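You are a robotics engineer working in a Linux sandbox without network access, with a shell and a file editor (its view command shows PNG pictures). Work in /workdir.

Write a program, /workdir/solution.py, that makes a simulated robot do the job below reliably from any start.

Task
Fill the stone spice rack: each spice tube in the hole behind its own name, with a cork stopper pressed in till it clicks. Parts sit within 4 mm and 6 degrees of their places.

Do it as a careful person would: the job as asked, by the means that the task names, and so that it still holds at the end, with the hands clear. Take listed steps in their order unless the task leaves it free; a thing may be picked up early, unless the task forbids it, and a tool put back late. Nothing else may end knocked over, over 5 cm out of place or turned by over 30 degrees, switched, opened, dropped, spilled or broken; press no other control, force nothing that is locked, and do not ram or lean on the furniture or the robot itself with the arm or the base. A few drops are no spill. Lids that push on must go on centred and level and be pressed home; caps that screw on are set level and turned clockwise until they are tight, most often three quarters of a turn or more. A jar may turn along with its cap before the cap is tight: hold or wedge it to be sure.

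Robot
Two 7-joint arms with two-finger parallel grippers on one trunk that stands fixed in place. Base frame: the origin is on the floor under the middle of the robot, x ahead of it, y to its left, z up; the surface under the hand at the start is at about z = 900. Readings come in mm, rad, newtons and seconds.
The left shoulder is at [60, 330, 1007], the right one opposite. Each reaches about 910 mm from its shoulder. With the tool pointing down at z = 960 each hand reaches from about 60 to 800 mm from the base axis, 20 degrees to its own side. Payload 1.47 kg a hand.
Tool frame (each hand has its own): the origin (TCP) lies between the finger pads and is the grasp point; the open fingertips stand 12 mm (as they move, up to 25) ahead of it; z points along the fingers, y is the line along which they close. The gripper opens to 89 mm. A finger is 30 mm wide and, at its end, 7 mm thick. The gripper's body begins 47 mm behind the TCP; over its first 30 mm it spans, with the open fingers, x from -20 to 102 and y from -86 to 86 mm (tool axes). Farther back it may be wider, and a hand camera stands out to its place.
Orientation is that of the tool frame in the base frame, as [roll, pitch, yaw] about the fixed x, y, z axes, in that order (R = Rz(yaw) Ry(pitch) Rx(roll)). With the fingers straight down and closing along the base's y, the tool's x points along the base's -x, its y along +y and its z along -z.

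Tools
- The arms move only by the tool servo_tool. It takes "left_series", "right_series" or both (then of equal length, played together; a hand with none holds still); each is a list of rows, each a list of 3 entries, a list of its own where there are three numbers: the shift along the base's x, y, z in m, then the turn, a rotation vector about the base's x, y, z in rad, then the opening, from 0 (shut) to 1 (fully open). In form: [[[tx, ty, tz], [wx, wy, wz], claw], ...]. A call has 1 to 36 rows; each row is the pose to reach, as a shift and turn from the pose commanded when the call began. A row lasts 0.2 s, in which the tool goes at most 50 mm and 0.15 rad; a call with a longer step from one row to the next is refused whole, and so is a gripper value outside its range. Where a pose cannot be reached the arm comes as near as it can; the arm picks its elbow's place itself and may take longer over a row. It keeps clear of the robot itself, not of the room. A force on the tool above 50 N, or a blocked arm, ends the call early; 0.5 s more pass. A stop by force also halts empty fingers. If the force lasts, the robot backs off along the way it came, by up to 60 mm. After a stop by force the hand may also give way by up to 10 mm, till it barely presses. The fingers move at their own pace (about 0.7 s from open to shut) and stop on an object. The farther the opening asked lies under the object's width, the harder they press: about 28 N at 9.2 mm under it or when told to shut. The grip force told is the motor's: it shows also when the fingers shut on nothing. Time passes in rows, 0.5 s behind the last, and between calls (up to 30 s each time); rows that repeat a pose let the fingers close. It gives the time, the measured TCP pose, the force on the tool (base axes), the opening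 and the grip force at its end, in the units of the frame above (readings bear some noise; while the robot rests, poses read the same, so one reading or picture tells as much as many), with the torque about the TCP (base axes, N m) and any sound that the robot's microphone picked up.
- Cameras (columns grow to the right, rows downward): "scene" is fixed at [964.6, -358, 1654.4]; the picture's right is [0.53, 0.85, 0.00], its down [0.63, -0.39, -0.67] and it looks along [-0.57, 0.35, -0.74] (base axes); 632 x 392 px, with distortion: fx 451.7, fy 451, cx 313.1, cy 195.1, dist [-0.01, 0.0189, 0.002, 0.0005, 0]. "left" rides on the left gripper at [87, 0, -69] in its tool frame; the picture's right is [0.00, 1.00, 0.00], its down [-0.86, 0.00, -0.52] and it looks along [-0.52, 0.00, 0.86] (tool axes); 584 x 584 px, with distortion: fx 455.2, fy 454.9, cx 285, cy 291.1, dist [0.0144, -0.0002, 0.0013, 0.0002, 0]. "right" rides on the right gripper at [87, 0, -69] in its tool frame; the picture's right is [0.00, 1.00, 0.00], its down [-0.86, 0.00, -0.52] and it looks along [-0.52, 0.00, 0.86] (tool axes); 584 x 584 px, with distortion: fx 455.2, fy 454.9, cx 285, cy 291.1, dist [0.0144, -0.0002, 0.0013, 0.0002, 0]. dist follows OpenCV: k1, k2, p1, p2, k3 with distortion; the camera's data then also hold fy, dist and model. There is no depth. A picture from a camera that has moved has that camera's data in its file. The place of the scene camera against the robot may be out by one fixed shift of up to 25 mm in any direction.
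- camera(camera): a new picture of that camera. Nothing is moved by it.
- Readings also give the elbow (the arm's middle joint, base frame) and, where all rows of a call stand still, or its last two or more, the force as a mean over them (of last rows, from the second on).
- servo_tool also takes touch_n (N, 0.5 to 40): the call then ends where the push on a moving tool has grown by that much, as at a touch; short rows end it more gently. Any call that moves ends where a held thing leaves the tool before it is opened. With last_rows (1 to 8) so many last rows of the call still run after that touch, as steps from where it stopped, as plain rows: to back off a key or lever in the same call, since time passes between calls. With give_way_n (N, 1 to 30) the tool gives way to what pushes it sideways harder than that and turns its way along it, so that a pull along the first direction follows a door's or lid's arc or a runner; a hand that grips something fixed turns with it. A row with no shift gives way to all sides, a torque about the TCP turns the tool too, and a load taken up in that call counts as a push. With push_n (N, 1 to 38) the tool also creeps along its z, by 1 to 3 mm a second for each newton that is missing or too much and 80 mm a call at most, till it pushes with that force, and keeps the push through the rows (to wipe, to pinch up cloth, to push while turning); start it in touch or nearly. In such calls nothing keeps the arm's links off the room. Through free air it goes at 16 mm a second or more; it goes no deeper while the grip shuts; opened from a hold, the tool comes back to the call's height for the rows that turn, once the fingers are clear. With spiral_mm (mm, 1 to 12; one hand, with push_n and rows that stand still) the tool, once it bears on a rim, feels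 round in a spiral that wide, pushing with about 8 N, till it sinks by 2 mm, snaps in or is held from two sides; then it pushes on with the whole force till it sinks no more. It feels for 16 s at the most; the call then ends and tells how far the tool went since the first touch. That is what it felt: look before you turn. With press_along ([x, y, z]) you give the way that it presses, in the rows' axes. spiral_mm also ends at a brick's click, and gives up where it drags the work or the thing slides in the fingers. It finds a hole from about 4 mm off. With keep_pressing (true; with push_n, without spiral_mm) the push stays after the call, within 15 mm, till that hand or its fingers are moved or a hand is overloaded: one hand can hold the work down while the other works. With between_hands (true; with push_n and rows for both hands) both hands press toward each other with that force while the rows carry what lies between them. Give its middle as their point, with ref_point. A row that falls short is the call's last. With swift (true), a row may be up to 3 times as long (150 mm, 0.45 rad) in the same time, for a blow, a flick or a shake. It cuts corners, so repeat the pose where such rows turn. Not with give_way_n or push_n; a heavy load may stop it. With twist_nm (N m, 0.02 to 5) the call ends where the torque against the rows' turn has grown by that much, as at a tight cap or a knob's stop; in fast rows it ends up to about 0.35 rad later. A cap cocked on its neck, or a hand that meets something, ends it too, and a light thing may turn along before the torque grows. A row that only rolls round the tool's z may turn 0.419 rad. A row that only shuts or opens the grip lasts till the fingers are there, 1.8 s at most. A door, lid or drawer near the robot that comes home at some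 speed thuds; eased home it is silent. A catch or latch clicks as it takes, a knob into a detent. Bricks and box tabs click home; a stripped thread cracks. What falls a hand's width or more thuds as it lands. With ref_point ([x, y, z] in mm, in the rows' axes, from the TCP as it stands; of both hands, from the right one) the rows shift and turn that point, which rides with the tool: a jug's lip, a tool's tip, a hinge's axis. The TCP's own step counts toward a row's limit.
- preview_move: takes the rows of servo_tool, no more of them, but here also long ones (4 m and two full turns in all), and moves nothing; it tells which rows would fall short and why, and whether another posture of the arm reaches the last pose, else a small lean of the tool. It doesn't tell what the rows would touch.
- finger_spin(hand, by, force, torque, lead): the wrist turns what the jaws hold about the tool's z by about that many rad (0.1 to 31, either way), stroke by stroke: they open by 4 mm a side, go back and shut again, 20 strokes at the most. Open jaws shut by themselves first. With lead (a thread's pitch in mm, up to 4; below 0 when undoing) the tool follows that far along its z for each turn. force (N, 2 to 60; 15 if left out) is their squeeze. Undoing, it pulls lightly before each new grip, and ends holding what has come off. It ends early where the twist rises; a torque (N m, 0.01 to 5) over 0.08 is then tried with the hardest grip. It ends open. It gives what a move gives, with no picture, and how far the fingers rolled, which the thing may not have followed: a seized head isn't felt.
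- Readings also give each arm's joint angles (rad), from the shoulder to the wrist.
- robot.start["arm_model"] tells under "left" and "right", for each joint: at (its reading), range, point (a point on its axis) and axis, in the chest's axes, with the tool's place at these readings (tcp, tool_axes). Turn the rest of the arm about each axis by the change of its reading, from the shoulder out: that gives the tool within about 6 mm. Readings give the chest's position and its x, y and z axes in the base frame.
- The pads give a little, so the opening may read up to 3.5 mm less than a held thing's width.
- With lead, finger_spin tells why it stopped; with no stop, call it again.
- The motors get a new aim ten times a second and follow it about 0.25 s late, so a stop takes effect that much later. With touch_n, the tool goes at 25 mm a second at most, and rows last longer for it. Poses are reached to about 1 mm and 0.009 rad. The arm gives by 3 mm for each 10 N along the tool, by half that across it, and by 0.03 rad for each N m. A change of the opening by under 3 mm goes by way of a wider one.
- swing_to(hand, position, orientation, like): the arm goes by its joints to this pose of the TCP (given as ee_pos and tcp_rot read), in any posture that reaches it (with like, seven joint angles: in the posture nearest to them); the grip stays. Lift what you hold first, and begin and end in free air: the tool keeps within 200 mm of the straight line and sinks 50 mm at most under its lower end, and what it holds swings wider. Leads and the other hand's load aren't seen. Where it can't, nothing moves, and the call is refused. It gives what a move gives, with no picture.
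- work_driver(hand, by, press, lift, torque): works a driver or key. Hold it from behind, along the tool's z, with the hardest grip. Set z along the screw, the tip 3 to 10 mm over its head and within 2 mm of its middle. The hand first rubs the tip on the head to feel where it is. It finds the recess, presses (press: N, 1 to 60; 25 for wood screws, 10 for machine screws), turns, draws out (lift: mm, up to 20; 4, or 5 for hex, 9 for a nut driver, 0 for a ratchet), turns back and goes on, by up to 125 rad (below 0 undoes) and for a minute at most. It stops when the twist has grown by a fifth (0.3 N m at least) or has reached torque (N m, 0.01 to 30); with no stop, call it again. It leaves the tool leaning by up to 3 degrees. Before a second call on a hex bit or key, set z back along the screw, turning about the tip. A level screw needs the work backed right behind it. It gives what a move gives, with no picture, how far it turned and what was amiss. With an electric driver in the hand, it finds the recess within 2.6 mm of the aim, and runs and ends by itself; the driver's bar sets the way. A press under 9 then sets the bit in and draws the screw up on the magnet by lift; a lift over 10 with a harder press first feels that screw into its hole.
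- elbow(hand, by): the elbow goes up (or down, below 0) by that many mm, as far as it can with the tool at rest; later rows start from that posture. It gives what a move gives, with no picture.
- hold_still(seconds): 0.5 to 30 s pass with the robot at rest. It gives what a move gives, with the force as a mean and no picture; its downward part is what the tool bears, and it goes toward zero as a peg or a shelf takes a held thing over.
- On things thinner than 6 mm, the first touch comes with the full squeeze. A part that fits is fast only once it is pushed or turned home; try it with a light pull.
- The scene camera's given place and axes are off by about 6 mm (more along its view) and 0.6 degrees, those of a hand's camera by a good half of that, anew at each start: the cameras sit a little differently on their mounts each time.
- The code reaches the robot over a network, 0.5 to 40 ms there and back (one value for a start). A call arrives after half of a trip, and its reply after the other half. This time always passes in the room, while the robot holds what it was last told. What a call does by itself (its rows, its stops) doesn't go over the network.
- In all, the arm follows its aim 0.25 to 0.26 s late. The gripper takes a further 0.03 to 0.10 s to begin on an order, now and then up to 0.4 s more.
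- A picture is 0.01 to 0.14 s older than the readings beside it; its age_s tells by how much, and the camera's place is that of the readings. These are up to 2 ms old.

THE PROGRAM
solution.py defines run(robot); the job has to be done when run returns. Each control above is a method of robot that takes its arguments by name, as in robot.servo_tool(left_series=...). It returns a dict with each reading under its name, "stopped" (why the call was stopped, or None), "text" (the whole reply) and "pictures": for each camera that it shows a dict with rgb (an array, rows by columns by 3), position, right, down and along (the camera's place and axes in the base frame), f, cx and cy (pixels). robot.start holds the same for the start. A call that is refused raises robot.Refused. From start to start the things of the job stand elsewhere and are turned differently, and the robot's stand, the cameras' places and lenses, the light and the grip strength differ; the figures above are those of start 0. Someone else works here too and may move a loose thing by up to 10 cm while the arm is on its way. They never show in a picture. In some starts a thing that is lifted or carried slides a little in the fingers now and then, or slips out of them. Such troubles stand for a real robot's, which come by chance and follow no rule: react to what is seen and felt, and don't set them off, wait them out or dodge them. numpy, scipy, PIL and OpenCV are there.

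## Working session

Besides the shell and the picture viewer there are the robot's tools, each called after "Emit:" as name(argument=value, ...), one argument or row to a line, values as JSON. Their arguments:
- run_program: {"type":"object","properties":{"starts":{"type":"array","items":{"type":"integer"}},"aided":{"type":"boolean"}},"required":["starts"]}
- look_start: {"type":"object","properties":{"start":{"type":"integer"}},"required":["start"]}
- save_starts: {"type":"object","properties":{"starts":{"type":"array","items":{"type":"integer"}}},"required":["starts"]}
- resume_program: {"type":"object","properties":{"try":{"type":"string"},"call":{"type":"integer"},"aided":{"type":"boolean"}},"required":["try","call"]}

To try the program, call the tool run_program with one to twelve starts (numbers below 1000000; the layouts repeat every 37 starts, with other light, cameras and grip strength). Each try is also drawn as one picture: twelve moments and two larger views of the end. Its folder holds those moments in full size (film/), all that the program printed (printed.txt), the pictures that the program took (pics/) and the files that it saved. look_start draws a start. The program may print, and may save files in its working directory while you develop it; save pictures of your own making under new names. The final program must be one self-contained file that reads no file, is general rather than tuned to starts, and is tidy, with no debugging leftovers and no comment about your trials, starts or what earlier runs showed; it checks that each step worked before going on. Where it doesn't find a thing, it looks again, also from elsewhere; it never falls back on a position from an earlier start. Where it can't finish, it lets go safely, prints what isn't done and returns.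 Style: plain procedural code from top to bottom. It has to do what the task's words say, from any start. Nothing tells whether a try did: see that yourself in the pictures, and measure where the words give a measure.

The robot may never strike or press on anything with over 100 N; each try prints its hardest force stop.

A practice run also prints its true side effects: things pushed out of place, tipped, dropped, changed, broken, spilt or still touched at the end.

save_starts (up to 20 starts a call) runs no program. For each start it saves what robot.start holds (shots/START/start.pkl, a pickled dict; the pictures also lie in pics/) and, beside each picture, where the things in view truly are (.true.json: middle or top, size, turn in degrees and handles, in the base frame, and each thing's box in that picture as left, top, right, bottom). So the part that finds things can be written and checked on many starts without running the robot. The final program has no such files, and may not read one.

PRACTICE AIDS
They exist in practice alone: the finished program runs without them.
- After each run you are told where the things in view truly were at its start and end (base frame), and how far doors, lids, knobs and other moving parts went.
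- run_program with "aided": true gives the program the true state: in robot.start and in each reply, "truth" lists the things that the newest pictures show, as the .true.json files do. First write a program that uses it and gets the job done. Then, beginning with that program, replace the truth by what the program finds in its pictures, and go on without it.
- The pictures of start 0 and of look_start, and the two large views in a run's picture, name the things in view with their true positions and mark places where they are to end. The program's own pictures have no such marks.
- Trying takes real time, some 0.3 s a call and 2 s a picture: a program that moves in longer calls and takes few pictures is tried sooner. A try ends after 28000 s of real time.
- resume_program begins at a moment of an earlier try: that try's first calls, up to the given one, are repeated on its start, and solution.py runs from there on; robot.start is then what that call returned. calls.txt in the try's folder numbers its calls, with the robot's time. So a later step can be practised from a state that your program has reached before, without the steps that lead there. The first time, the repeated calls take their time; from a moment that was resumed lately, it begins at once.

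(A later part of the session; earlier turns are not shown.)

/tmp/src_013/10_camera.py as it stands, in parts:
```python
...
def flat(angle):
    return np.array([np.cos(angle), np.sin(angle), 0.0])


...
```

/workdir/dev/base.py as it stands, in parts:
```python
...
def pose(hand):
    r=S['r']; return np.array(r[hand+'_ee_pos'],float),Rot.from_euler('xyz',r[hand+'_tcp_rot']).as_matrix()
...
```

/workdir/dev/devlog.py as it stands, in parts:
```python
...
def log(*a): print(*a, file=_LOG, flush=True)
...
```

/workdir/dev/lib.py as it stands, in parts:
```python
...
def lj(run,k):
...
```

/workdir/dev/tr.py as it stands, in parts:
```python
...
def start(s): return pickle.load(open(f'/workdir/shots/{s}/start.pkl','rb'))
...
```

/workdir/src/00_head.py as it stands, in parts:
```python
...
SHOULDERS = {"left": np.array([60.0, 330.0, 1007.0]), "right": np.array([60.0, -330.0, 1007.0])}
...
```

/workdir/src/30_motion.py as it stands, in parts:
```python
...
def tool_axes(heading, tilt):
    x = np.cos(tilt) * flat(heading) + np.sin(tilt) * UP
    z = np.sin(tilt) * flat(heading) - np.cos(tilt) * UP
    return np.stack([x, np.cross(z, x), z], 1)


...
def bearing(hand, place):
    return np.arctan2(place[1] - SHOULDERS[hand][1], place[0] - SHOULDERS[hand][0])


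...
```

Emit:
run_program(
  starts=[100,101,102,103,104,109],
  aided=true,
)

```text
start 100: the program ran to its end; ended at 897 s after 487 calls; force stops 0; side effects: none; picture: runs/014_start100/film.png
truly, at the start (base frame, mm): stone spice rack middle [523.0, 116.0, 919.0], turned 158.0 degrees; cinnamon tube middle [558.0, 370.0, 963.0], turned -128.0 degrees; cloves tube middle [607.0, 333.0, 963.0], turned -103.0 degrees; star anise tube middle [569.0, 416.0, 963.0], turned -78.0 degrees; cardamom tube middle [629.0, 427.0, 963.0], turned -128.0 degrees; orange peel tube middle [547.0, 323.0, 963.0], turned -103.0 degrees; allspice tube middle [618.0, 380.0, 963.0], turned -78.0 degrees; ginger tube middle [596.0, 287.0, 963.0], turned -128.0 degrees; cork stopper middle [511.0, -44.0, 913.0], turned -102.0 degrees; cork stopper middle [365.0, -106.0, 913.0], turned 92.0 degrees; cork stopper middle [363.0, -183.0, 913.0], turned -86.0 degrees; cork stopper middle [477.0, -147.0, 913.0], turned 21.0 degrees; cork stopper middle [610.0, -139.0, 913.0], turned -124.0 degrees; cork stopper middle [578.0, -44.0, 913.0], turned -114.0 degrees; cork stopper middle [514.0, -209.0, 913.0], turned 142.0 degrees
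truly, at the end (base frame, mm): stone spice rack middle [523.0, 116.0, 919.0], turned 158.0 degrees; cinnamon tube middle [637.0, 54.0, 963.0], turned 162.0 degrees; cloves tube middle [597.0, 72.0, 963.0], turned 175.0 degrees; star anise tube middle [557.0, 86.0, 963.0], turned -119.0 degrees; cardamom tube middle [517.0, 102.0, 963.0], turned 136.0 degrees; orange peel tube middle [478.0, 118.0, 963.0], turned -127.0 degrees; allspice tube middle [437.0, 135.0, 963.0], turned -103.0 degrees; ginger tube middle [397.0, 151.0, 963.0], turned -143.0 degrees; cork stopper middle [494.0, -52.0, 913.0], turned 139.0 degrees; cork stopper middle [365.0, -106.0, 913.0], turned 92.0 degrees; cork stopper middle [363.0, -183.0, 913.0], turned -86.0 degrees; cork stopper middle [477.0, -147.0, 913.0], turned 21.0 degrees; cork stopper middle [637.0, 54.0, 1019.0], turned -108.0 degrees; cork stopper middle [578.0, -44.0, 913.0], turned -114.0 degrees; cork stopper middle [514.0, -209.0, 913.0], turned 142.0 degrees; tube carrier middle [585.0, 363.0, 915.0], turned -103.0 degrees
Setback: a part slipped out of the fingers
Setback: a part slipped out of the fingers
Setback: the left hand was held up on its way
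Setback: there is no place to put the part down
Setback: there is no place to put the part down
Setback: row 1 steps farther than a row can; nothing moved
Setback: there is no place to put the part down
Not done: the cloves tube is not corked; the star anise tube is not corked; the cardamom tube is not corked; the orange peel tube is not corked; the allspice tube is not corked; the ginger tube is not corked

start 101: the program ran to its end; ended at 834 s after 542 calls; force stops 0; side effects: none; picture: runs/014_start101/film.png
truly, at the start (base frame, mm): stone spice rack middle [660.0, -10.0, 919.0], turned -3.0 degrees; cinnamon tube middle [622.0, 264.0, 963.0], turned -148.0 degrees; cloves tube middle [656.0, 214.0, 963.0], turned -123.0 degrees; star anise tube middle [648.0, 305.0, 963.0], turned -98.0 degrees; cardamom tube middle [708.0, 295.0, 963.0], turned -148.0 degrees; orange peel tube middle [596.0, 224.0, 963.0], turned -123.0 degrees; allspice tube middle [682.0, 254.0, 963.0], turned -98.0 degrees; ginger tube middle [630.0, 174.0, 963.0], turned -148.0 degrees; cork stopper middle [525.0, -176.0, 913.0], turned -69.0 degrees; cork stopper middle [598.0, -239.0, 913.0], turned 123.0 degrees; cork stopper middle [568.0, -452.0, 913.0], turned -82.0 degrees; cork stopper middle [501.0, -254.0, 913.0], turned -116.0 degrees; cork stopper middle [518.0, -329.0, 913.0], turned -124.0 degrees; cork stopper middle [670.0, -252.0, 913.0], turned -101.0 degrees; cork stopper middle [629.0, -336.0, 913.0], turned -97.0 degrees; tube carrier middle [646.0, 249.0, 915.0], turned -123.0 degrees
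truly, at the end (base frame, mm): stone spice rack middle [660.0, -10.0, 919.0], turned -3.0 degrees; cinnamon tube middle [532.0, 12.0, 963.0], turned -155.0 degrees; cloves tube middle [575.0, 9.0, 963.0], turned -99.0 degrees; star anise tube middle [617.0, 6.0, 963.0], turned -169.0 degrees; cardamom tube middle [660.0, 3.0, 963.0], turned -160.0 degrees; orange peel tube middle [703.0, 2.0, 963.0], turned -171.0 degrees; allspice tube middle [747.0, 1.0, 963.0], turned -139.0 degrees; ginger tube middle [789.0, -3.0, 963.0], turned -168.0 degrees; cork stopper middle [703.0, 2.0, 1019.0], turned -73.0 degrees; cork stopper middle [747.0, 1.0, 1019.0], turned 8.0 degrees; cork stopper middle [532.0, 12.0, 1019.0], turned -55.0 degrees; cork stopper middle [660.0, 3.0, 1019.0], turned -31.0 degrees; cork stopper middle [575.0, 9.0, 1019.0], turned -112.0 degrees; cork stopper middle [789.0, -3.0, 1019.0], turned -76.0 degrees; cork stopper middle [617.0, 6.0, 1019.0], turned -82.0 degrees; tube carrier middle [646.0, 249.0, 915.0], turned -123.0 degrees
Setback: a part slipped out of the fingers
Setback: a part slipped out of the fingers
Setback: a part is no longer where it was
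Setback: a part slipped out of the fingers
Setback: a part is no longer where it was
The rack is filled and corked.

start 102: the program ran to its end; ended at 865 s after 553 calls; force stops 0; side effects: none; picture: runs/014_start102/film.png
truly, at the start (base frame, mm): stone spice rack middle [616.0, 22.0, 919.0], turned 25.0 degrees; cinnamon tube middle [667.0, 333.0, 963.0], turned -131.0 degrees; cloves tube middle [715.0, 295.0, 963.0], turned -106.0 degrees; star anise tube middle [680.0, 380.0, 963.0], turned -81.0 degrees; cardamom tube middle [740.0, 388.0, 963.0], turned -131.0 degrees; orange peel tube middle [654.0, 287.0, 963.0], turned -106.0 degrees; allspice tube middle [727.0, 341.0, 963.0], turned -81.0 degrees; ginger tube middle [702.0, 249.0, 963.0], turned -131.0 degrees; cork stopper middle [608.0, -163.0, 913.0], turned 22.0 degrees; cork stopper middle [527.0, -164.0, 913.0], turned -86.0 degrees; cork stopper middle [480.0, -347.0, 913.0], turned 98.0 degrees; cork stopper middle [697.0, -184.0, 913.0], turned -123.0 degrees; cork stopper middle [514.0, -269.0, 913.0], turned -96.0 degrees; cork stopper middle [580.0, -226.0, 913.0], turned 81.0 degrees; cork stopper middle [601.0, -348.0, 913.0], turned -106.0 degrees
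truly, at the end (base frame, mm): stone spice rack middle [616.0, 22.0, 919.0], turned 25.0 degrees; cinnamon tube middle [493.0, -20.0, 963.0], turned -170.0 degrees; cloves tube middle [532.0, 0.0, 963.0], turned -82.0 degrees; star anise tube middle [571.0, 17.0, 963.0], turned -140.0 degrees; cardamom tube middle [610.0, 36.0, 963.0], turned -115.0 degrees; orange peel tube middle [649.0, 52.0, 963.0], turned -141.0 degrees; allspice tube middle [687.0, 72.0, 963.0], turned 127.0 degrees; ginger tube middle [728.0, 90.0, 963.0], turned 141.0 degrees; cork stopper middle [728.0, 90.0, 1019.0], turned 75.0 degrees; cork stopper middle [610.0, 36.0, 1019.0], turned -65.0 degrees; cork stopper middle [532.0, 0.0, 1019.0], turned 135.0 degrees; cork stopper middle [687.0, 72.0, 1019.0], turned -113.0 degrees; cork stopper middle [571.0, 17.0, 1019.0], turned -68.0 degrees; cork stopper middle [649.0, 52.0, 1019.0], turned 105.0 degrees; cork stopper middle [493.0, -20.0, 1019.0], turned -79.0 degrees; tube carrier middle [694.0, 326.0, 915.0], turned -106.0 degrees
Setback: a part slipped out of the fingers
Setback: a part slipped out of the fingers
Setback: a part slipped out of the fingers
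The rack is filled and corked.

start 103: the program ran to its end; ended at 1374 s after 837 calls; force stops 1, the hardest at 59 N; side effects: none; picture: runs/014_start103/film.png
truly, at the start (base frame, mm): stone spice rack middle [658.0, -38.0, 919.0], turned -179.0 degrees; cinnamon tube middle [480.0, 240.0, 963.0], turned -123.0 degrees; cloves tube middle [532.0, 208.0, 963.0], turned -98.0 degrees; star anise tube middle [487.0, 288.0, 963.0], turned -73.0 degrees; cardamom tube middle [546.0, 303.0, 963.0], turned -123.0 degrees; orange peel tube middle [473.0, 193.0, 963.0], turned -98.0 degrees; allspice tube middle [539.0, 256.0, 963.0], turned -73.0 degrees; ginger tube middle [525.0, 161.0, 963.0], turned -123.0 degrees; cork stopper middle [556.0, -189.0, 913.0], turned -77.0 degrees; cork stopper middle [485.0, -240.0, 913.0], turned -101.0 degrees; cork stopper middle [493.0, -371.0, 913.0], turned -82.0 degrees; cork stopper middle [532.0, -317.0, 913.0], turned -84.0 degrees; cork stopper middle [545.0, -390.0, 913.0], turned -96.0 degrees; cork stopper middle [563.0, -260.0, 913.0], turned 88.0 degrees; cork stopper middle [624.0, -374.0, 913.0], turned 162.0 degrees; tube carrier middle [508.0, 236.0, 915.0], turned -98.0 degrees
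truly, at the end (base frame, mm): stone spice rack middle [658.0, -38.0, 919.0], turned -179.0 degrees; cinnamon tube middle [419.0, -216.0, 914.0], turned 152.0 degrees; cloves tube middle [745.0, -51.0, 963.0], turned -31.0 degrees; star anise tube middle [703.0, -51.0, 963.0], turned -76.0 degrees; cardamom tube middle [658.0, -51.0, 963.0], turned -64.0 degrees; orange peel tube middle [614.0, -53.0, 963.0], turned -94.0 degrees; allspice tube middle [573.0, -54.0, 963.0], turned -74.0 degrees; ginger tube middle [530.0, -55.0, 963.0], turned -111.0 degrees; cork stopper middle [703.0, -51.0, 1019.0], turned 60.0 degrees; cork stopper middle [487.0, -245.0, 913.0], turned -95.0 degrees; cork stopper middle [540.0, -354.0, 914.0], turned -77.0 degrees; cork stopper middle [745.0, -51.0, 1019.0], turned -64.0 degrees; cork stopper middle [545.0, -390.0, 913.0], turned -96.0 degrees; cork stopper middle [563.0, -260.0, 913.0], turned 88.0 degrees; cork stopper middle [624.0, -374.0, 913.0], turned 162.0 degrees; tube carrier middle [507.0, 236.0, 915.0], turned -99.0 degrees
Setback: a part slipped out of the fingers
Setback: a part slipped out of the fingers
Setback: no hand can get there
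Setback: the fingers did not close on the part
Setback: a part slipped out of the fingers
Setback: no hand can get there
Setback: no hand can get there
Setback: no hand can get there
Setback: no hand can get there
Setback: no hand can get there
Setback: no hand can get there
Setback: no hand can get there
Not done: the cinnamon tube is not corked; the cardamom tube is not corked; the orange peel tube is not corked; the allspice tube is not corked; the ginger tube is not corked

start 104: the program ran to its end; ended at 2211 s after 1108 calls; force stops 0; side effects: none; picture: runs/014_start104/film.png
truly, at the start (base frame, mm): stone spice rack middle [595.0, -158.0, 919.0], turned 178.0 degrees; cinnamon tube middle [527.0, 239.0, 963.0], turned -81.0 degrees; cloves tube middle [586.0, 250.0, 963.0], turned -56.0 degrees; star anise tube middle [500.0, 279.0, 963.0], turned -31.0 degrees; cardamom tube middle [533.0, 330.0, 963.0], turned -81.0 degrees; orange peel tube middle [554.0, 199.0, 963.0], turned -56.0 degrees; allspice tube middle [560.0, 290.0, 963.0], turned -31.0 degrees; ginger tube middle [613.0, 211.0, 963.0], turned -81.0 degrees; cork stopper middle [415.0, -275.0, 913.0], turned -79.0 degrees; cork stopper middle [455.0, -330.0, 913.0], turned -76.0 degrees; cork stopper middle [434.0, -429.0, 913.0], turned -91.0 degrees; cork stopper middle [480.0, -248.0, 913.0], turned 15.0 degrees; cork stopper middle [535.0, -302.0, 913.0], turned -88.0 degrees; cork stopper middle [694.0, -250.0, 913.0], turned -111.0 degrees; cork stopper middle [608.0, -299.0, 913.0], turned -76.0 degrees; tube carrier middle [550.0, 254.0, 915.0], turned -56.0 degrees
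truly, at the end (base frame, mm): stone spice rack middle [595.0, -158.0, 919.0], turned 178.0 degrees; cinnamon tube middle [723.0, -178.0, 963.0], turned -153.0 degrees; cloves tube middle [680.0, -176.0, 963.0], turned -76.0 degrees; star anise tube middle [637.0, -174.0, 963.0], turned -35.0 degrees; cardamom tube middle [595.0, -171.0, 963.0], turned -35.0 degrees; orange peel tube middle [552.0, -171.0, 963.0], turned -57.0 degrees; allspice tube middle [509.0, -169.0, 963.0], turned -13.0 degrees; ginger tube middle [466.0, -167.0, 963.0], turned -126.0 degrees; cork stopper middle [552.0, -171.0, 1019.0], turned 57.0 degrees; cork stopper middle [416.0, -2.0, 913.0], turned -174.0 degrees; cork stopper middle [595.0, -171.0, 1019.0], turned -110.0 degrees; cork stopper middle [680.0, -176.0, 1019.0], turned 22.0 degrees; cork stopper middle [637.0, -174.0, 1019.0], turned -42.0 degrees; cork stopper middle [694.0, -250.0, 913.0], turned -111.0 degrees; cork stopper middle [723.0, -178.0, 1019.0], turned -64.0 degrees; tube carrier middle [550.0, 255.0, 915.0], turned -56.0 degrees
Setback: a part slipped out of the fingers
Setback: the left hand was held up on its way
Setback: a part slipped out of the fingers
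Setback: a part is no longer where it was
Setback: a part slipped out of the fingers
Setback: a part would not go in
Setback: a part would not go in
Setback: a part would not go in
Setback: a part would not go in
Setback: a part would not go in
Setback: a part would not go in
Setback: a part would not go in
Setback: a part would not go in
Setback: a part would not go in
Not done: the allspice tube is not corked; the ginger tube is not corked

start 109: the program ran to its end; ended at 1183 s after 732 calls; force stops 0; side effects: sr stopper0 on the floor; picture: runs/014_start109/film.png
truly, at the start (base frame, mm): stone spice rack middle [710.0, -82.0, 919.0], turned -86.0 degrees; cinnamon tube middle [555.0, 183.0, 963.0], turned -119.0 degrees; cloves tube middle [610.0, 156.0, 963.0], turned -94.0 degrees; star anise tube middle [558.0, 231.0, 963.0], turned -69.0 degrees; cardamom tube middle [615.0, 251.0, 963.0], turned -119.0 degrees; orange peel tube middle [552.0, 135.0, 963.0], turned -94.0 degrees; allspice tube middle [612.0, 204.0, 963.0], turned -69.0 degrees; ginger tube middle [607.0, 108.0, 963.0], turned -119.0 degrees; cork stopper middle [518.0, -172.0, 913.0], turned -79.0 degrees; cork stopper middle [522.0, -349.0, 913.0], turned -150.0 degrees; cork stopper middle [571.0, -473.0, 913.0], turned 35.0 degrees; cork stopper middle [582.0, -246.0, 913.0], turned -81.0 degrees; cork stopper middle [610.0, -328.0, 913.0], turned -83.0 degrees; cork stopper middle [738.0, -274.0, 913.0], turned -92.0 degrees; cork stopper middle [798.0, -373.0, 913.0], turned -110.0 degrees
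truly, at the end (base frame, mm): stone spice rack middle [710.0, -82.0, 919.0], turned -86.0 degrees; cinnamon tube middle [714.0, 49.0, 963.0], turned -171.0 degrees; cloves tube middle [716.0, 5.0, 963.0], turned -145.0 degrees; star anise tube middle [720.0, -39.0, 963.0], turned -73.0 degrees; cardamom tube middle [722.0, -80.0, 963.0], turned 165.0 degrees; orange peel tube middle [726.0, -123.0, 963.0], turned 134.0 degrees; allspice tube middle [548.0, -147.0, 914.0], turned -8.0 degrees; ginger tube middle [733.0, -210.0, 963.0], turned 174.0 degrees; cork stopper middle [722.0, -80.0, 1019.0], turned -77.0 degrees; cork stopper middle [716.0, 5.0, 1019.0], turned 122.0 degrees; cork stopper middle [714.0, 49.0, 1019.0], turned -29.0 degrees; cork stopper middle [720.0, -39.0, 1019.0], turned -122.0 degrees; cork stopper middle [740.0, -270.0, 914.0], turned -66.0 degrees; cork stopper middle [798.0, -373.0, 913.0], turned -110.0 degrees; tube carrier middle [583.0, 181.0, 915.0], turned -94.0 degrees
Setback: a part slipped out of the fingers
Setback: no hand can get there
Setback: no hand can get there
Setback: no hand can get there
Setback: no hand can get there
Setback: a part is no longer where it was
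Setback: the fingers did not close on the part
Setback: a part slipped out of the fingers
Setback: a part slipped out of the fingers
Setback: no hand can get there
Setback: no hand can get there
Setback: no hand can get there
Setback: no hand can get there
Setback: no hand can get there
Not done: the orange peel tube is not corked; the allspice tube is not corked; the ginger tube is not corked
```

```bash
cd /workdir && cat > dev/ev.sh <<'EOF'
#!/bin/bash
# events of a run
grep -n "^SETBACK\|^DROPPED\|^FALLEN\|^plan\|^in_the_way\|stopped in\|force on" runs/$1/log.txt | sed -e 's/np.float64(\([^)]*\))/\1/g; s/array(\([^)]*\))/\1/g; s/ F \[.*\] g.*\] \[/ [/; s/; the commanded pose.*//; s/  */ /g' | cut -c1-${2:-170}
EOF
chmod +x dev/ev.sh; dev/ev.sh 014_start100 | tail -22; n=$(grep -n "held up" runs/014_start100/log.txt | head -1 | cut -d: -f1); sed -n "$((n-12)),\$p" runs/014_start100/log.txt | grep -v "^  PIC\|^find_rack" | cut -c1-230 | head -34
```

```text
459: #236 t346.1 servo l {'touch_n': 3} [ 395.7 152.1 1031.1] [-25.9 25.1] ["stopped in row 6 (left hand): the force on the tool changed by as much as was asked
472:plan [0.01, 0.44, -0.73, 'cork', 'left', None]
508: #262 t400.8 servo l {'touch_n': 3} [ 627. 58.9 1040. ] [-26.3 25.1] ['heard: snap', "stopped in row 11 (left hand): the force on the tool changed by as much as was a
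521:plan [0.01, 0.44, -0.66, 'cork', 'left', None]
544:DROPPED cork [ 488.7 -40.6 1031.4]
545:SETBACK a part slipped out of the fingers
583:FALLEN cork [528.8 -93.47 913.5 ] [ 0. 0. -1.] ('cork stopper', [529.0, -93.0, 913.0], 157.0, 180)
584:plan [1.4, 'left', -0.73, 0.94, -1.4]
588: #301 t469.6 servo l {'touch_n': 4} [526.8 -92.3 961.2] [-42.5 56. ] ['the left forearm leant on something, up to 58 N', 'hardest press of base, trunk or arm so far: 
589: #302 t471.1 servo l {'touch_n': 4} [525.9 -91.7 968.9] [-42.3 57.4] ['the left forearm leant on something, up to 57 N', 'hardest press of base, trunk or arm so far: 
590: #303 t472.6 servo l {'touch_n': 4} [529. -93.8 969.9] [-42.2 57.7] ['the left forearm leant on something, up to 58 N', 'hardest press of base, trunk or arm so far: 5
591:SETBACK the left hand was held up on its way
628:FALLEN cork [528.86 -93.35 913.5 ] [ 0. 0. -1.] ('cork stopper', [529.0, -93.0, 913.0], 157.0, 180)
629:plan [1.47, 'right', 0.94, -0.42, 1.4]
642: #329 t528.4 servo r {'touch_n': 3} [335.1 -3. 926.3] [ 6. 56.4] ['hardest press of base, trunk or arm so far: 57 N', 'stops so far: 3', "stopped in row 9 (right hand
671:FALLEN cork [361.2 -2.04 913.72] [-0.94 -0.18 0.3 ] ('cork stopper', [346.0, -4.0, 914.0], 94.0, 73)
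672:plan [2.19, 'right', 0.19, 0.84, -1.27]
717:SETBACK there is no place to put the part down
767:SETBACK there is no place to put the part down
809:SETBACK row 1 steps farther than a row can; nothing moved
826: #443 t792.8 servo r {'touch_n': 3} [368.8 4.3 929. ] [ 26.1 -25. ] ['hardest press of base, trunk or arm so far: 57 N', 'stops so far: 3', "stopped in row 10 (right 
859:SETBACK there is no place to put the part down
fit_resting 0.51 0.36 [534.78 -90.69   0.51] 1.27
fit_resting 0.51 0.38 [532.35 -83.13   4.43] 1.27
fit_resting 0.48 0.35 [532.58 -89.47   0.96] 1.27
fit_resting 0.48 0.32 [534.03 -91.8    0.29] 1.27
FALLEN cork [528.8  -93.47 913.5 ] [ 0.  0. -1.] ('cork stopper', [529.0, -93.0, 913.0], 157.0, 180)
plan [1.4, 'left', -0.73, 0.94, -1.4]
  #298 t458.4 servo r  [ 443.  -313.8 1219.3] [-0.2 31. ] F [-0.7, -0.8, 0.0] g 88.8 el [ -77 -353 1271] q [ 0.2 -0.7 -0.1  2.1 -0.1  1.2  0.1] 
  #299 t461.9 servo l  [ 518.4  -86.  1093.7] [-41.9  53.7] F [0.3, 0.5, -0.2] g 50.2 el [  90  298 1300] q [ 0.3 -0.   0.4  2.2  0.   0.1 -0. ] 
  #300 t466.0 servo l {'touch_n': 4} [ 519.6  -83.5 1006.3] [-41.9  54. ] F [0.0, -0.6, 0.3] g 50.2 el [ 123  273 1290] q [ 0.9  0.1 -0.2  2.3 -0.4 -0.2  0.4] 
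  #301 t469.6 servo l {'touch_n': 4} [526.8 -92.3 961.2] [-42.5  56. ] F [0.9, 0.8, -0.2] g 50.2 el [ 143  235 1276] q [ 1.   0.3 -0.3  2.3 -0.3 -0.4  0.3] ['the left forearm leant on something, up to 58 N', 'hardest press of base
  #302 t471.1 servo l {'touch_n': 4} [525.9 -91.7 968.9] [-42.3  57.4] F [-0.2, -0.1, 0.3] g 50.2 el [ 139  234 1275] q [ 1.   0.3 -0.3  2.3 -0.3 -0.4  0.3] ['the left forearm leant on something, up to 57 N', 'hardest press of bas
  #303 t472.6 servo l {'touch_n': 4} [529.  -93.8 969.9] [-42.2  57.7] F [0.8, -0.4, -0.1] g 50.2 el [ 144  232 1277] q [ 1.   0.3 -0.3  2.3 -0.3 -0.4  0.3] ['the left forearm leant on something, up to 58 N', 'hardest press of bas
SETBACK the left hand was held up on its way
  #304 t474.2 servo l  [ 527.3  -93.9 1089.3] [-42.   57.6] F [-0.1, 1.1, -0.5] g 50.2 el [ 104  290 1298] q [ 0.6  0.   0.1  2.2 -0.1 -0.1  0.1] ['the left forearm leant on something, up to 14 N', 'hardest press of base, trunk or
  #305 t477.5 servo l  [ 440.   312.1 1219.6] [-0.1 31.2] F [-0.2, 0.3, -0.3] g 50.2 el [ -76  373 1268] q [ 0.3 -0.7 -0.1  2.1 -0.2  1.2  0.2] ['hardest press of base, trunk or arm so far: 57 N', 'stops so far: 3']
  #306 t481.0 servo r  [ 492.6   91.2 1239.5] [43.9 30.7] F [0.2, 0.0, 0.2] g 88.8 el [ 123 -278 1293] q [ 0.5  0.1  0.3  1.3 -0.   1.2  0. ] ['hardest press of base, trunk or arm so far: 57 N', 'stops so far: 3']
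  #307 t481.7 servo r  [ 492.6   91.3 1239.4] [44.  30.7] F [-0.1, -0.8, 0.7] g 88.8 el [ 123 -278 1293] q [ 0.5  0.1  0.3  1.3 -0.   1.2  0. ] ['hardest press of base, trunk or arm so far: 57 N', 'stops so far: 3']
TRUTH rack [-1.05 -0.6 ] 0.2
  #309 t485.5 servo r  [ 457.9  -63.3 1242.8] [33.9 31.2] F [-0.2, -0.6, 0.1] g 88.8 el [   9 -339 1297] q [ 0.4 -0.3  0.2  1.8  0.1  1.1 -0.1] ['hardest press of base, trunk or arm so far: 57 N', 'stops so far: 3']
  #310 t486.2 servo r  [ 458.   -63.4 1242.8] [33.9 31.2] F [0.4, 0.6, -0.5] g 88.8 el [   9 -339 1297] q [ 0.4 -0.3  0.2  1.8  0.1  1.1 -0.1] ['hardest press of base, trunk or arm so far: 57 N', 'stops so far: 3']
spot_strays [[   0.52  328.7    29.4     3.14    1.27  915.9 ]
 [   0.11  271.2   121.9     3.14    1.27  915.9 ]
 [   0.43  328.7   159.4     3.14    1.27  915.9 ]
 [   0.44  328.7    86.9     3.14    1.27  915.9 ]
 [   0.78  528.7   -93.1     0.      3.14  906.15]
 [   0.53  271.2  -193.1     3.4     1.27  915.9 ]]
  #312 t491.6 servo r  [ 496.7 -109.9 1087.9] [27.1 31.3] F [-1.2, -0.4, -0.3] g 88.8 el [   8 -340 1298] q [ 0.3 -0.4  0.1  2.3  0.1  0.7 -0.1] ['hardest press of base, trunk or arm so far: 57 N', 'stops so far: 3']
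  #313 t492.3 servo r  [ 496.9 -109.7 1088. ] [27.2 31.3] F [1.4, 0.1, 0.1] g 88.8 el [   8 -340 1298] q [ 0.3 -0.4  0.1  2.3  0.1  0.7 -0.1] ['hardest press of base, trunk or arm so far: 57 N', 'stops so far: 3']
  #315 t494.0 servo r  [ 566.4  -72.9 1132.4] [26.6  9.3] F [-0.3, 0.1, 0.5] g 88.8 el [ 163 -286 1283] q [ 0.3  0.2  0.2  1.4 -0.   1.4  0. ] ['hardest press of base, trunk or arm so far: 57 N', 'stops so far: 3']
  #316 t494.8 servo r  [ 566.3  -72.9 1133.1] [26.6  9.4] F [-0.1, -0.4, 0.2] g 88.8 el [ 163 -286 1283] q [ 0.3  0.2  0.2  1.4 -0.   1.4  0. ] ['hardest press of base, trunk or arm so far: 57 N', 'stops so far: 3']
fit_resting 0.8 0.5 [528.86 -93.35   0.  ] 3.141592653589793
fit_resting 0.53 0.34 [534.73 -87.98   0.78] 1.27
fit_resting 0.53 0.32 [539.06 -88.58   3.6 ] 1.27
fit_resting 0.53 0.36 [537.32 -85.81   4.07] 1.27
```

```bash
cd /workdir && ls runs/014_start100/ runs/014_start100/film | grep -v "^j" | head -30; grep -n "leant" runs/014_start100/log.txt | head -3 | cut -c1-520; grep -l "leant" runs/*/log.txt; python - <<'EOF'
import cv2,glob
im=cv2.imread(sorted(glob.glob('/workdir/runs/014_start100/pics/000_scene.png'))[0]); cv2.imwrite('/workdir/dev/v.jpg',cv2.resize(im,None,fx=1.5,fy=1.5))
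EOF
```

```text
runs/014_start100/:
calls.txt
film
film.png
log.txt
pics
printed.txt
solution.py

runs/014_start100/film:
00_0s.png
01_38s.png
02_72s.png
03_100s.png
04_142s.png
05_206s.png
06_293s.png
07_407s.png
08_561s.png
09_661s.png
10_776s.png
11_897s.png
588:  #301 t469.6 servo l {'touch_n': 4} [526.8 -92.3 961.2] [-42.5  56. ] F [0.9, 0.8, -0.2] g 50.2 el [ 143  235 1276] q [ 1.   0.3 -0.3  2.3 -0.3 -0.4  0.3] ['the left forearm leant on something, up to 58 N', 'hardest press of base, trunk or arm so far: 57 N', 'stops so far: 1', 'stopped in row 16 (left hand): the arm was blocked (forearm on something outside); the commanded pose is now the measured one']
589:  #302 t471.1 servo l {'touch_n': 4} [525.9 -91.7 968.9] [-42.3  57.4] F [-0.2, -0.1, 0.3] g 50.2 el [ 139  234 1275] q [ 1.   0.3 -0.3  2.3 -0.3 -0.4  0.3] ['the left forearm leant on something, up to 57 N', 'hardest press of base, trunk or arm so far: 57 N', 'stops so far: 2', 'stopped in row 5 (left hand): the arm was blocked (forearm on something outside); the commanded pose is now the measured one']
590:  #303 t472.6 servo l {'touch_n': 4} [529.  -93.8 969.9] [-42.2  57.7] F [0.8, -0.4, -0.1] g 50.2 el [ 144  232 1277] q [ 1.   0.3 -0.3  2.3 -0.3 -0.4  0.3] ['the left forearm leant on something, up to 58 N', 'hardest press of base, trunk or arm so far: 57 N', 'stops so far: 3', 'stopped in row 6 (left hand): the arm was blocked (forearm on something outside); the commanded pose is now the measured one']
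runs/012_start4/log.txt
runs/014_start100/log.txt
runs/014_start104/log.txt
```

View /workdir/dev/v.jpg

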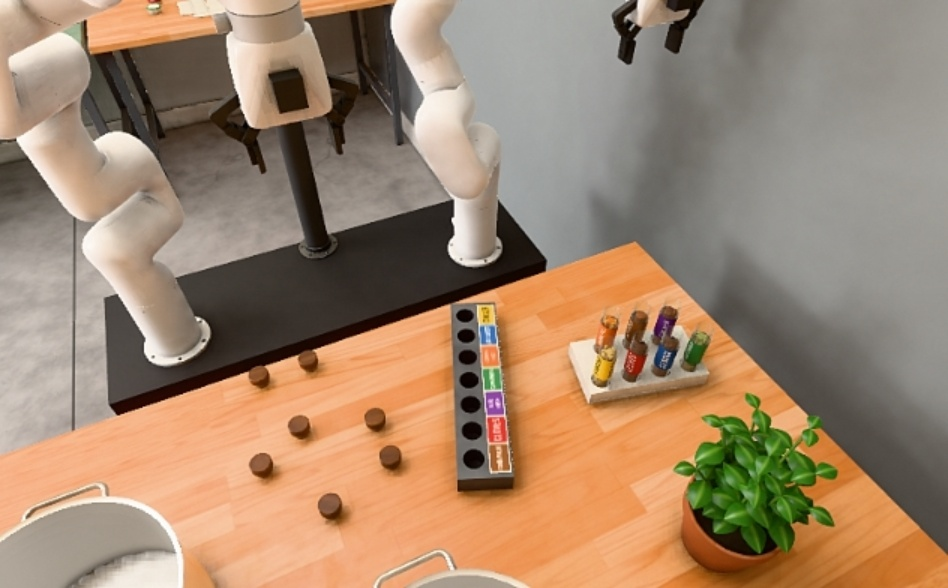

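```bash
cd /workdir && cat > dev/t29.py <<'EOF'
exec(open('/workdir/dev/lib.py').read())
import re,os
for run in ('012_start4','014_start100','014_start104'):
    pic=0
    for l in open(f'/workdir/runs/{run}/log.txt'):
        if l.startswith('  PIC'): pic=int(l.split()[1])
        if 'leant' in l:
            job,h,v=lj(run,pic)
            a=[np.array(x.split(),float) for x in re.findall(r'\[([-\d. ]+)\]',l)]
            p,(hd,tl),el,q=a[0],np.radians(a[1]),a[2],a[3]; R=tool_axes(hd,tl)
            print(run,l.split()[0],l.split()[3],p,a[1],'el',el,'q',q,re.findall(r"the \w+ (\w+) leant on something, up to (\d+)",l))
            w=p+R@[-76,0,-247]; print('   wrist',w)
            T=sorted(job['truth'],key=lambda t:np.linalg.norm(np.array(t['centre'])-w))[:2]
            for t in T: print('     ',t['name'],t['centre'],'top in tool',(np.array(t['centre'])+[0,0,55]-p)@R)
            break
m=pickle.load(open(glob.glob('/workdir/shots/*/start.pkl')[0],'rb'))['arm_model']['left']
print(m.keys() if isinstance(m,dict) else type(m))
R=np.array(m['tool_axes']); 
for j in m['joints']: print(j['at'],j['range'],(np.array(j['point'])-m['tcp'])@R.T,np.array(j['axis'])@R.T)
EOF
python dev/t29.py; dev/ev.sh 014_start104 150| grep -v "touch_n': \(3\|7\|12\)}" | head -40
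```

```text
012_start4 #214 l [ 430.3  212.7 1180.6] [ 4.9 31. ] el [ -31.  438. 1270.] q [ 0.8 -0.7 -0.2  2.2 -0.5  1.2  0.8] [('forearm', '26')]
   wrist [ 238.64  196.27 1353.18]
      tube carrier [442.0, 126.0, 915.0] top in tool [-104.82   87.38  182.71]
      cinnamon tube [419.0, -99.0, 963.0] top in tool [-116.22  309.6   119.86]
014_start100 #301 l [526.8 -92.3 961.2] [-42.5  56. ] el [ 143.  235. 1276.] q [ 1.   0.3 -0.3  2.3 -0.3 -0.4  0.3] [('forearm', '58')]
   wrist [ 344.49   74.75 1036.31]
      ginger tube [397.0, 150.0, 963.0] top in tool [ -97.96  -90.95 -246.81]
      allspice tube [437.0, 135.0, 963.0] top in tool [ -75.8  -106.92 -213.96]
014_start104 #155 l [ 548.6  217.8 1090.6] [-25.1  31. ] el [  78.  486. 1256.] q [-1.7  0.6  2.2  2.2 -0.7  0.9  0.2] [('forearm', '44')]
   wrist [ 374.41  299.4  1263.18]
      cardamom tube [533.0, 330.0, 963.0] top in tool [-90.3  -94.99  30.44]
      allspice tube [560.0, 290.0, 963.0] top in tool [-54.8  -70.22  51.77]
dict_keys(['at', 'range', 'point', 'axis', 'slides', 'tcp', 'tool_axes'])
146:plan [6.29, 0.96, 0.59, 'cinnamon', 'left', None]
186:plan [3.69, 0.65, -0.94, 'cloves', 'left', None]
202:DROPPED cloves [ 459.5 60.9 1197.2]
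203:SETBACK a part slipped out of the fingers
245:plan [1.01, 0.44, 0.8, 'cloves', 'right', None]
286:plan [1.8, 0.65, -0.1, 'star anise', 'left', None]
325:plan [1.27, 0.54, -0.52, 'cardamom', 'left', None]
326: #155 t235.9 servo l [ 548.6 217.8 1090.6] [-25.1 31. ] ['the left forearm leant on something, up to 44 N', 'hardest press of base, trunk or arm s
327: #156 t237.6 servo l [ 547.2 229.8 1091.7] [-25.8 30.9] ['the left forearm leant on something, up to 43 N', 'hardest press of base, trunk or arm s
328: #157 t239.2 servo l [ 545.3 243. 1092.5] [-26.4 30.8] ['the left forearm leant on something, up to 46 N', 'hardest press of base, trunk or arm so
329:SETBACK the left hand was held up on its way
339: #161 t247.5 servo l [ 528.8 283.8 1189.7] [-5.3 31.3] ['the left forearm leant on something, up to 19 N', 'hardest press of base, trunk or arm so
389:plan [12.42, 0.44, -0.94, 'cardamom', 'left', None]
427:plan [11.42, 0.44, -0.17, 'orange peel', 'left', None]
464:plan [5.55, 0.44, -0.1, 'allspice', 'left', None]
504:plan [2.39, 0.65, 0.87, 'ginger', 'right', None]
542:plan [9.01, 0.44, 0.03, 'cork', 'right', None]
589:plan [9.01, 0.44, 0.03, 'cork', 'right', None]
611:DROPPED cork [ 527.5 -286.7 1018.1]
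612:SETBACK a part slipped out of the fingers
648:FALLEN cork [ 540.47 -316.84 913.72] [ 0.3 -0.91 0.3 ] ('cork stopper', [540.0, -316.0, 914.0], -117.0, 73)
649:plan [3.13, 'right', -1.25, -0.26, 1.27]
665:plan [9.02, 0.44, 0.31, 'cork', 'right', None]
677:SETBACK a part is no longer where it was
713:FALLEN cork [ 507.23 -334.89 913.5 ] [0. 0. 1.] ('cork stopper', [507.0, -334.0, 913.0], 11.0, 0)
715:plan [9.01, 0.44, -0.03, 'cork', 'right', None]
760:plan [9.07, 0.54, 0.87, 'cork', 'right', None]
803:plan [9.16, 0.33, -0.03, 'cork', 'right', None]
825:DROPPED cork [ 453.4 -328.3 1071.6]
826:SETBACK a part slipped out of the fingers
862:FALLEN cork [ 442.98 -383.05 913.72] [-0.24 -0.92 0.3 ] ('cork stopper', [439.0, -396.0, 915.0], -12.0, 90)
863:plan [2.62, 'right', -1.83, -0.26, 1.27]
878:plan [9.01, 0.44, 0.73, 'cork', 'right', None]
977:SETBACK a part would not go in
1019:plan [11.42, 0.33, -0.24, 'cork', 'right', None]
1062:plan [8.87, 0.65, 0.38, 'cork', 'right', None]
1161:SETBACK a part would not go in
1200:plan [11.44, 0.33, 0.73, 'cork', 'right', None]
1299:SETBACK a part would not go in
1339:plan [12.37, 0.1, 0.17, 'cork', 'right', None]Traceback (most recent call last):
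  File "/workdir/dev/t29.py", line 19, in <module>
    for j in m['joints']: print(j['at'],j['range'],(np.array(j['point'])-m['tcp'])@R.T,np.array(j['axis'])@R.T)
             ~^^^^^^^^^^
KeyError: 'joints'
```

```bash
cd /workdir && cat > dev/sh.sh <<'EOF'
#!/bin/bash
# show lines a..b of a run's log, compactly
sed -n "$2,$3p" runs/$1/log.txt | grep -v "^find_rack\|^spot_\|^ \[\|^fit_resting\|^TRUTH rack\|^TRUTH .* tube" | sed -e "s/'hardest press[^']*', //g; s/'stops so far: [0-9]*',\? \?//; s/np.float64(\([^)]*\))/\1/g; s/; the commanded pose.*//; s/the force on the tool changed by as much as was asked/TOUCH/; s/{'touch_n': \([0-9]*\)}/T\1/; s/ servo//; s/ t[0-9.]* / /; s/ cpu.*//; s/  */ /g; s/\[ /[/g" | cut -c1-${4:-190}
EOF
chmod +x dev/sh.sh; dev/sh.sh 014_start100 672 690; echo; dev/sh.sh 014_start100 805 809; echo; dev/sh.sh 014_start104 318 327;  n=$(grep -n leant runs/012_start4/log.txt | head -1 | cut -d: -f1); echo; dev/sh.sh 012_start4 $((n-8)) $((n+2)) 230
```

```text
plan [2.19, 'right', 0.19, 0.84, -1.27]
 #341 r [341. -5.2 1089. ] [11.1 47.9] F [-0.3, -0.7, 0.2] g 49.6 el [11 -426 1287] q [1.1 -0.6 -0. 2.5 -0.9 0.9 1.4] []
 #342 r T4 [337.5 -8.4 1004.8] [11.1 47.9] F [-0.3, -0.3, 0.4] g 49.6 el [16 -408 1292] q [1.1 -0.5 0. 2.6 -1.1 0.7 1.6] []
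 #343 r T4 [339.9 -6.1 929. ] [11.2 47.9] F [-0.7, 0.1, 0.0] g 49.6 el [38 -363 1303] q [1. -0.3 0.1 2.7 -1.3 0.6 1.9] []
 #344 r [339.8 -6.1 929.6] [11.2 47.8] F [-0.3, 0.7, -0.5] g 29.5 el [35 -361 1304] q [1. -0.3 0.1 2.7 -1.3 0.6 1.9] []
putting 0.0 [-24.77 22. ]
 #345 r [337.2 -3.1 1091.5] [11.2 47.8] F [0.8, -0.2, -0.1] g 29.5 el [12 -428 1284] q [1.1 -0.6 -0. 2.5 -0.9 0.9 1.4] []
 #346 r [369.8 1.7 1087.9] [22.3 -24.9] F [-0.2, 0.6, 0.6] g 29.5 el [146 -218 1272] q [1.1 0.3 -0.5 1.3 0.3 2. 0.3] []
 #347 r T4 [367.3 1.5 986.5] [21.8 -24.5] F [-1.3, -0.7, -0.6] g 29.5 el [134 -222 1272] q [1.2 0.3 -0.5 1.6 0.2 1.7 0.3] []
 #348 r T4 [369.4 3.8 950.9] [21.8 -24.5] F [-0.4, -0.4, -0.7] g 29.5 el [136 -214 1270] q [1.2 0.3 -0.5 1.7 0.3 1.6 0.2] []
 #349 r T4 [368.4 3.7 954. ] [22.3 -24.8] F [-0.7, -0.9, 0.6] g 29.5 el [136 -214 1270] q [1.2 0.3 -0.5 1.7 0.3 1.6 0.2] []
 #350 r T3 [368. 4. 930.] [22.3 -24.9] F [0.4, 0.4, 0.0] g 29.5 el [141 -210 1268] q [1.2 0.3 -0.5 1.7 0.3 1.5 0.2] []
lower 890.4
 #351 r [369.4 2.3 1091.3] [22.3 -24.9] F [-0.1, -0.1, -0.8] g 29.5 el [143 -217 1268] q [1.1 0.3 -0.5 1.3 0.3 2. 0.3] []
putting 0.1 [-24.77 6. ]
 #352 r [447.8 1.7 1089.9] [6.1 -25.3] F [0.6, 0.8, 0.7] g 29.5 el [205 -191 1225] q [0.9 0.6 -0.5 0.9 0.5 2.1 0.4] []
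 #353 r T4 [445.5 0.4 985.7] [6.1 -24.6] F [-1.0, -0.3, 0.2] g 29.5 el [180 -189 1240] q [1. 0.5 -0.6 1.4 0.4 1.8 0.3] []
 #354 r T4 [449.3 1. 983.6] [6.1 -24.6] F [0.2, 0.2, 0.5] g 29.5 el [180 -188 1239] q [1. 0.5 -0.6 1.3 0.4 1.8 0.3] []
 #355 r T4 [452.3 3.2 952.4] [5.7 -24.6] F [-0.3, 0.5, 0.0] g 29.5 el [183 -184 1232] q [1. 0.5 -0.6 1.4 0.4 1.7 0.3] []

lower 890.1
 #432 r [406.2 53.8 1088. ] [-38.1 -24.5] F [-0.4, 0.3, -0.5] g 29.5 el [138 -245 1284] q [1. 0.2 -0.5 1.5 0.5 1.6 1.2] []
putting 1.2 [-24.77 142. ]
 #433 r [440.3 36.6 1089.5] [21. -24.8] F [0.6, 0.7, 0.4] g 29.5 el [260 -168 1158] q [0.7 0.9 -0.2 0.4 0.3 2.3 0.4] ['right hand out of reach, approached as far as the arm can: row 9 (row 9
SETBACK row 1 steps farther than a row can; nothing moved

 #151 l [635.1 -173.2 1089.4] [-10. 37.2] F [0.5, -0.4, -0.4] g 32.8 el [175 112 1174] q [-1.9 -0.9 2.2 0.9 0.4 1. 0.4] 
 #152 l [602. -91.6 1088.8] [-10.2 31.2] F [0.5, 0.6, 1.3] g 32.8 el [122 153 1236] q [-1.7 -0.6 2.1 1.4 0.3 0.9 0.3] 
 #153 l [601.5 -91.9 1088.9] [-10.2 31.2] F [-0.3, 0.6, 0.1] g 32.8 el [122 153 1236] q [-1.7 -0.6 2.1 1.4 0.3 0.9 0.3] 
 PIC 40 left
check_rack [0.19 -0.19 -0. ] 1.0 133
is_seated [0.69 -0.84 -0. ] 0.85
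next_hole [(11.491981800813086, 3), (14.305321931507482, 6)]
plan [1.27, 0.54, -0.52, 'cardamom', 'left', None]
 #155 l [548.6 217.8 1090.6] [-25.1 31. ] F [-0.2, 0.7, 0.9] g 35.5 el [78 486 1256] q [-1.7 0.6 2.2 2.2 -0.7 0.9 0.2] ['the left forearm leant on something, up to 44 N', 'stopped in row 9 (
 #156 l [547.2 229.8 1091.7] [-25.8 30.9] F [-0.5, 0.1, -0.2] g 35.5 el [73 484 1261] q [-1.8 0.6 2.2 2.2 -0.6 0.9 0.2] ['the left forearm leant on something, up to 43 N', 'stopped in row 2 

 #210 l [459.5 -87.1 1088.2] [17.7 19.3] F [0.8, -0.3, -1.0] g 32.7 el [136 234 1280] q [0.8 0.2 0.1 1.4 -0.4 1.4 1.3] 
 #211 l [399.9 -25.3 1091. ] [17.7 31.2] F [0.1, 0.4, 0.8] g 32.9 el [71 308 1303] q [0.9 -0.1 0.1 1.9 -0.5 1.2 1.5] 
 #212 l [400.1 -25.6 1091. ] [17.8 31.1] F [-0.5, -0.9, -0.4] g 32.9 el [71 308 1303] q [0.9 -0.1 0.1 1.9 -0.5 1.2 1.5] 
 PIC 56 left
check_rack [0. 0. 0.] 0.0 0
is_seated [0.26 -0.88 0. ] 0.9
next_hole [(0.12806659369501144, 0), (0.07201102114184067, 6)]
plan 6 None right 1.0 [25. 6.] None
 #214 l [430.3 212.7 1180.6] [4.9 31. ] F [0.1, 0.5, 0.0] g 32.5 el [-31 438 1270] q [0.8 -0.7 -0.2 2.2 -0.5 1.2 0.8] ['the left forearm leant on something, up to 26 N', 'stopped in row 8 (left hand): the arm was blocked (forearm 
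 #215 r [482.7 -291.7 1089. ] [6. 25.1] F [-0.5, -0.3, -0.3] g 41.8 el [-39 -345 1287] q [0.1 -0.5 -0. 2.3 -0. 0.9 -0. ] ['the left forearm leant on something, up to 19 N', ]
 #216 r T4 [483.3 -293.4 1084.7] [6.2 24.8] F [-0.4, -0.6, 0.0] g 41.8 el [-37 -344 1288] q [0.1 -0.5 -0. 2.3 -0. 0.9 -0. ] ['the left forearm leant on something, up to 19 N', ]
```

```bash
cd /workdir && cat > dev/t30.py <<'EOF'
exec(open('/workdir/dev/lib.py').read())
import re,sys
rows=[]
for f in sorted(glob.glob('/workdir/runs/01[1-9]*/log.txt')):
    for l in open(f):
        m=re.match(r'  #(\d+) t\S+ (\w+) ([lr]) ',l)
        if not m: continue
        a=[np.array(x.split(),float) for x in re.findall(r'\[([-\d. ]+)\]',l)]
        if len(a)<4: continue
        p,(hd,tl),el,q=a[0],np.radians(a[1]),a[2],a[3]; h='left' if m[3]=='l' else 'right'
        w=p-247*tool_axes(hd,tl)[:,2]; b=bearing(h,w); e=el-SHOULDERS[h]
        rows.append((f.split('/')[3],int(m[1]),m[2],h,p,a[1],el,q,e@flat(b+np.pi/2),e@flat(b),np.degrees(b)))
pickle.dump(rows,open('/tmp/rows.pkl','wb'))
L=[r for r in rows if r[3]=='left']
print(len(L),np.percentile([r[6][1] for r in L],[50,75,90,97,99,100]))
seen=set()
for r in sorted(L,key=lambda r:-r[6][1]):
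    if r[6][1]<392: break
    key=(r[0],r[1]//12)
    if key in seen: continue
    seen.add(key); print(r[0],r[1],r[2],r[4].round(),r[5].round(),r[6],r[7][:3],'side %.0f fwd %.0f bear %.0f'%r[8:])
    if len(seen)>24: break
print('flipped share',np.mean([abs(r[7][2])>1.5 for r in L]),np.mean([abs(r[7][2])>1.5 for r in rows if r[3]=='right']))
EOF
python dev/t30.py; python - <<'EOF'
import pickle,glob,numpy as np
np.set_printoptions(suppress=True,precision=2,linewidth=200)
m=pickle.load(open(glob.glob('/workdir/shots/*/start.pkl')[0],'rb'))['arm_model']['left']
for k in m: print(k,np.array(m[k]).round(2).tolist())
EOF
```

```text
3805 [297. 323. 349. 395. 431. 552.]
011_start18 195 servo [ 437.  312. 1216.] [-0. 31.] [  40.  552. 1204.] [-1.8  1.   2.6] side 220 fwd -35 bear -4
011_start18 345 servo [ 440.  314. 1217.] [ 0. 31.] [  40.  552. 1205.] [-1.8  1.   2.6] side 220 fwd -35 bear -4
014_start102 371 servo [512. 130. 928.] [-46.  58.] [ 201.  539. 1166.] [ 2.  -1.  -1.4] side 229 fwd 105 bear -9
014_start102 372 servo [512. 130. 928.] [-46.  58.] [ 201.  539. 1166.] [ 2.  -1.  -1.4] side 229 fwd 106 bear -9
012_start1 69 servo [ 511.  403. 1192.] [ 9. 31.] [  28.  535. 1225.] [-1.9  0.9  2.4] side 207 fwd 1 bear 9
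012_start5 242 servo [ 438.  312. 1216.] [-0. 31.] [   5.  532. 1222.] [-1.9  0.9  2.6] side 198 fwd -69 bear -4
012_start5 385 servo [ 440.  314. 1217.] [-0. 31.] [  11.  531. 1221.] [-1.9  0.9  2.6] side 197 fwd -62 bear -4
014_start104 162 servo [ 526.  287. 1190.] [-5. 31.] [  57.  502. 1250.] [-1.8  0.7  2.4] side 171 fwd -19 bear -5
012_start3 175 servo [ 556.  376. 1092.] [-10.  25.] [  42.  486. 1261.] [-2.   0.6  2.1] side 157 fwd 7 bear 9
014_start104 155 servo [ 549.  218. 1091.] [-25.  31.] [  78.  486. 1256.] [-1.7  0.6  2.2] side 157 fwd -6 bear -9
012_start3 196 servo [ 499.  407. 1089.] [10. 25.] [ -11.  483. 1253.] [-2.2  0.7  2.3] side 163 fwd -44 bear 10
014_start109 331 servo [ 442.  313. 1217.] [ 0. 32.] [ -38.  480. 1248.] [-2.3  0.8  2.7] side 143 fwd -108 bear -4
012_start22 159 servo [ 622.  323. 1090.] [-42.  25.] [ 132.  470. 1260.] [-1.4  0.6  1.7] side 130 fwd 89 bear 7
012_start35 138 servo [ 539.  204. 1191.] [-15.  31.] [  81.  463. 1272.] [ 1.4 -0.6 -0.8] side 134 fwd -13 bear -15
012_start3 216 servo [ 434.  144. 1091.] [ 2. 31.] [  32.  460. 1276.] [-2.   0.6  2.7] side 86 fwd -101 bear -38
012_start3 215 servo [ 434.  145. 1091.] [ 2. 31.] [  33.  458. 1272.] [-2.   0.6  2.7] side 85 fwd -99 bear -37
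012_start3 133 servo [ 572.  465. 1091.] [18. 25.] [  50.  451. 1280.] [-2.   0.5  2. ] side 120 fwd 20 bear 14
012_start35 184 servo [ 514.    3. 1139.] [-34.  37.] [ 202.  451. 1238.] [ 2.2 -0.7 -1.1] side 182 fwd 43 bear -36
012_start7 398 servo [ 440.  313. 1217.] [-0. 31.] [ -55.  447. 1258.] [-2.4  0.7  2.8] side 109 fwd -122 bear -4
012_start7 252 servo [ 440.  315. 1214.] [ 0. 31.] [ -54.  446. 1258.] [-2.5  0.7  2.8] side 109 fwd -121 bear -3
012_start3 114 servo [ 495.  358. 1058.] [54. 19.] [  47.  442. 1280.] [-2.   0.5  2.3] side 110 fwd -23 bear -5
012_start6 191 servo [ 437.  313. 1216.] [-0. 31.] [ -61.  439. 1256.] [ 0.6 -0.7 -0.3] side 101 fwd -128 bear -4
012_start4 214 servo [ 430.  213. 1181.] [ 5. 31.] [ -31.  438. 1270.] [ 0.8 -0.7 -0.2] side 53 fwd -131 bear -28
012_start1 74 servo [ 450.  313. 1189.] [-3. 31.] [ -58.  437. 1259.] [-2.5  0.7  2.8] side 102 fwd -122 bear -2
012_start6 402 servo [ 440.  313. 1216.] [-0. 31.] [ -58.  432. 1260.] [ 0.6 -0.7 -0.3] side 94 fwd -124 bear -4
flipped share 0.13561103810775296 0.04865771812080537
at [-1.1, -0.19, 0.12, 1.6, 0.02, 1.72, 2.16]
range [[-3.05, 3.05], [-2.02, 2.06], [-3.05, 3.05], [-0.05, 3.16], [-3.05, 3.05], [-1.66, 3.11], [-3.05, 3.05]]
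point [[60.0, 330.0, 0.0], [60.0, 330.0, 0.0], [35.3, 281.6, 287.9], [64.0, 324.5, 297.6], [247.1, 595.2, 426.2], [247.1, 595.2, 426.2], [289.3, 658.4, 329.2]]
axis [[0.0, 0.0, -1.0], [-0.89, 0.45, 0.0], [0.08, 0.17, -0.98], [-0.83, 0.55, 0.02], [-0.55, -0.82, -0.15], [-0.83, 0.56, -0.0], [0.0, 0.0, 1.0]]Traceback (most recent call last):
  File "<stdin>", line 4, in <module>
numpy._core._exceptions._UFuncOutputCastingError: Cannot cast ufunc 'multiply' output from dtype('float64') to dtype('bool') with casting rule 'same_kind'
```

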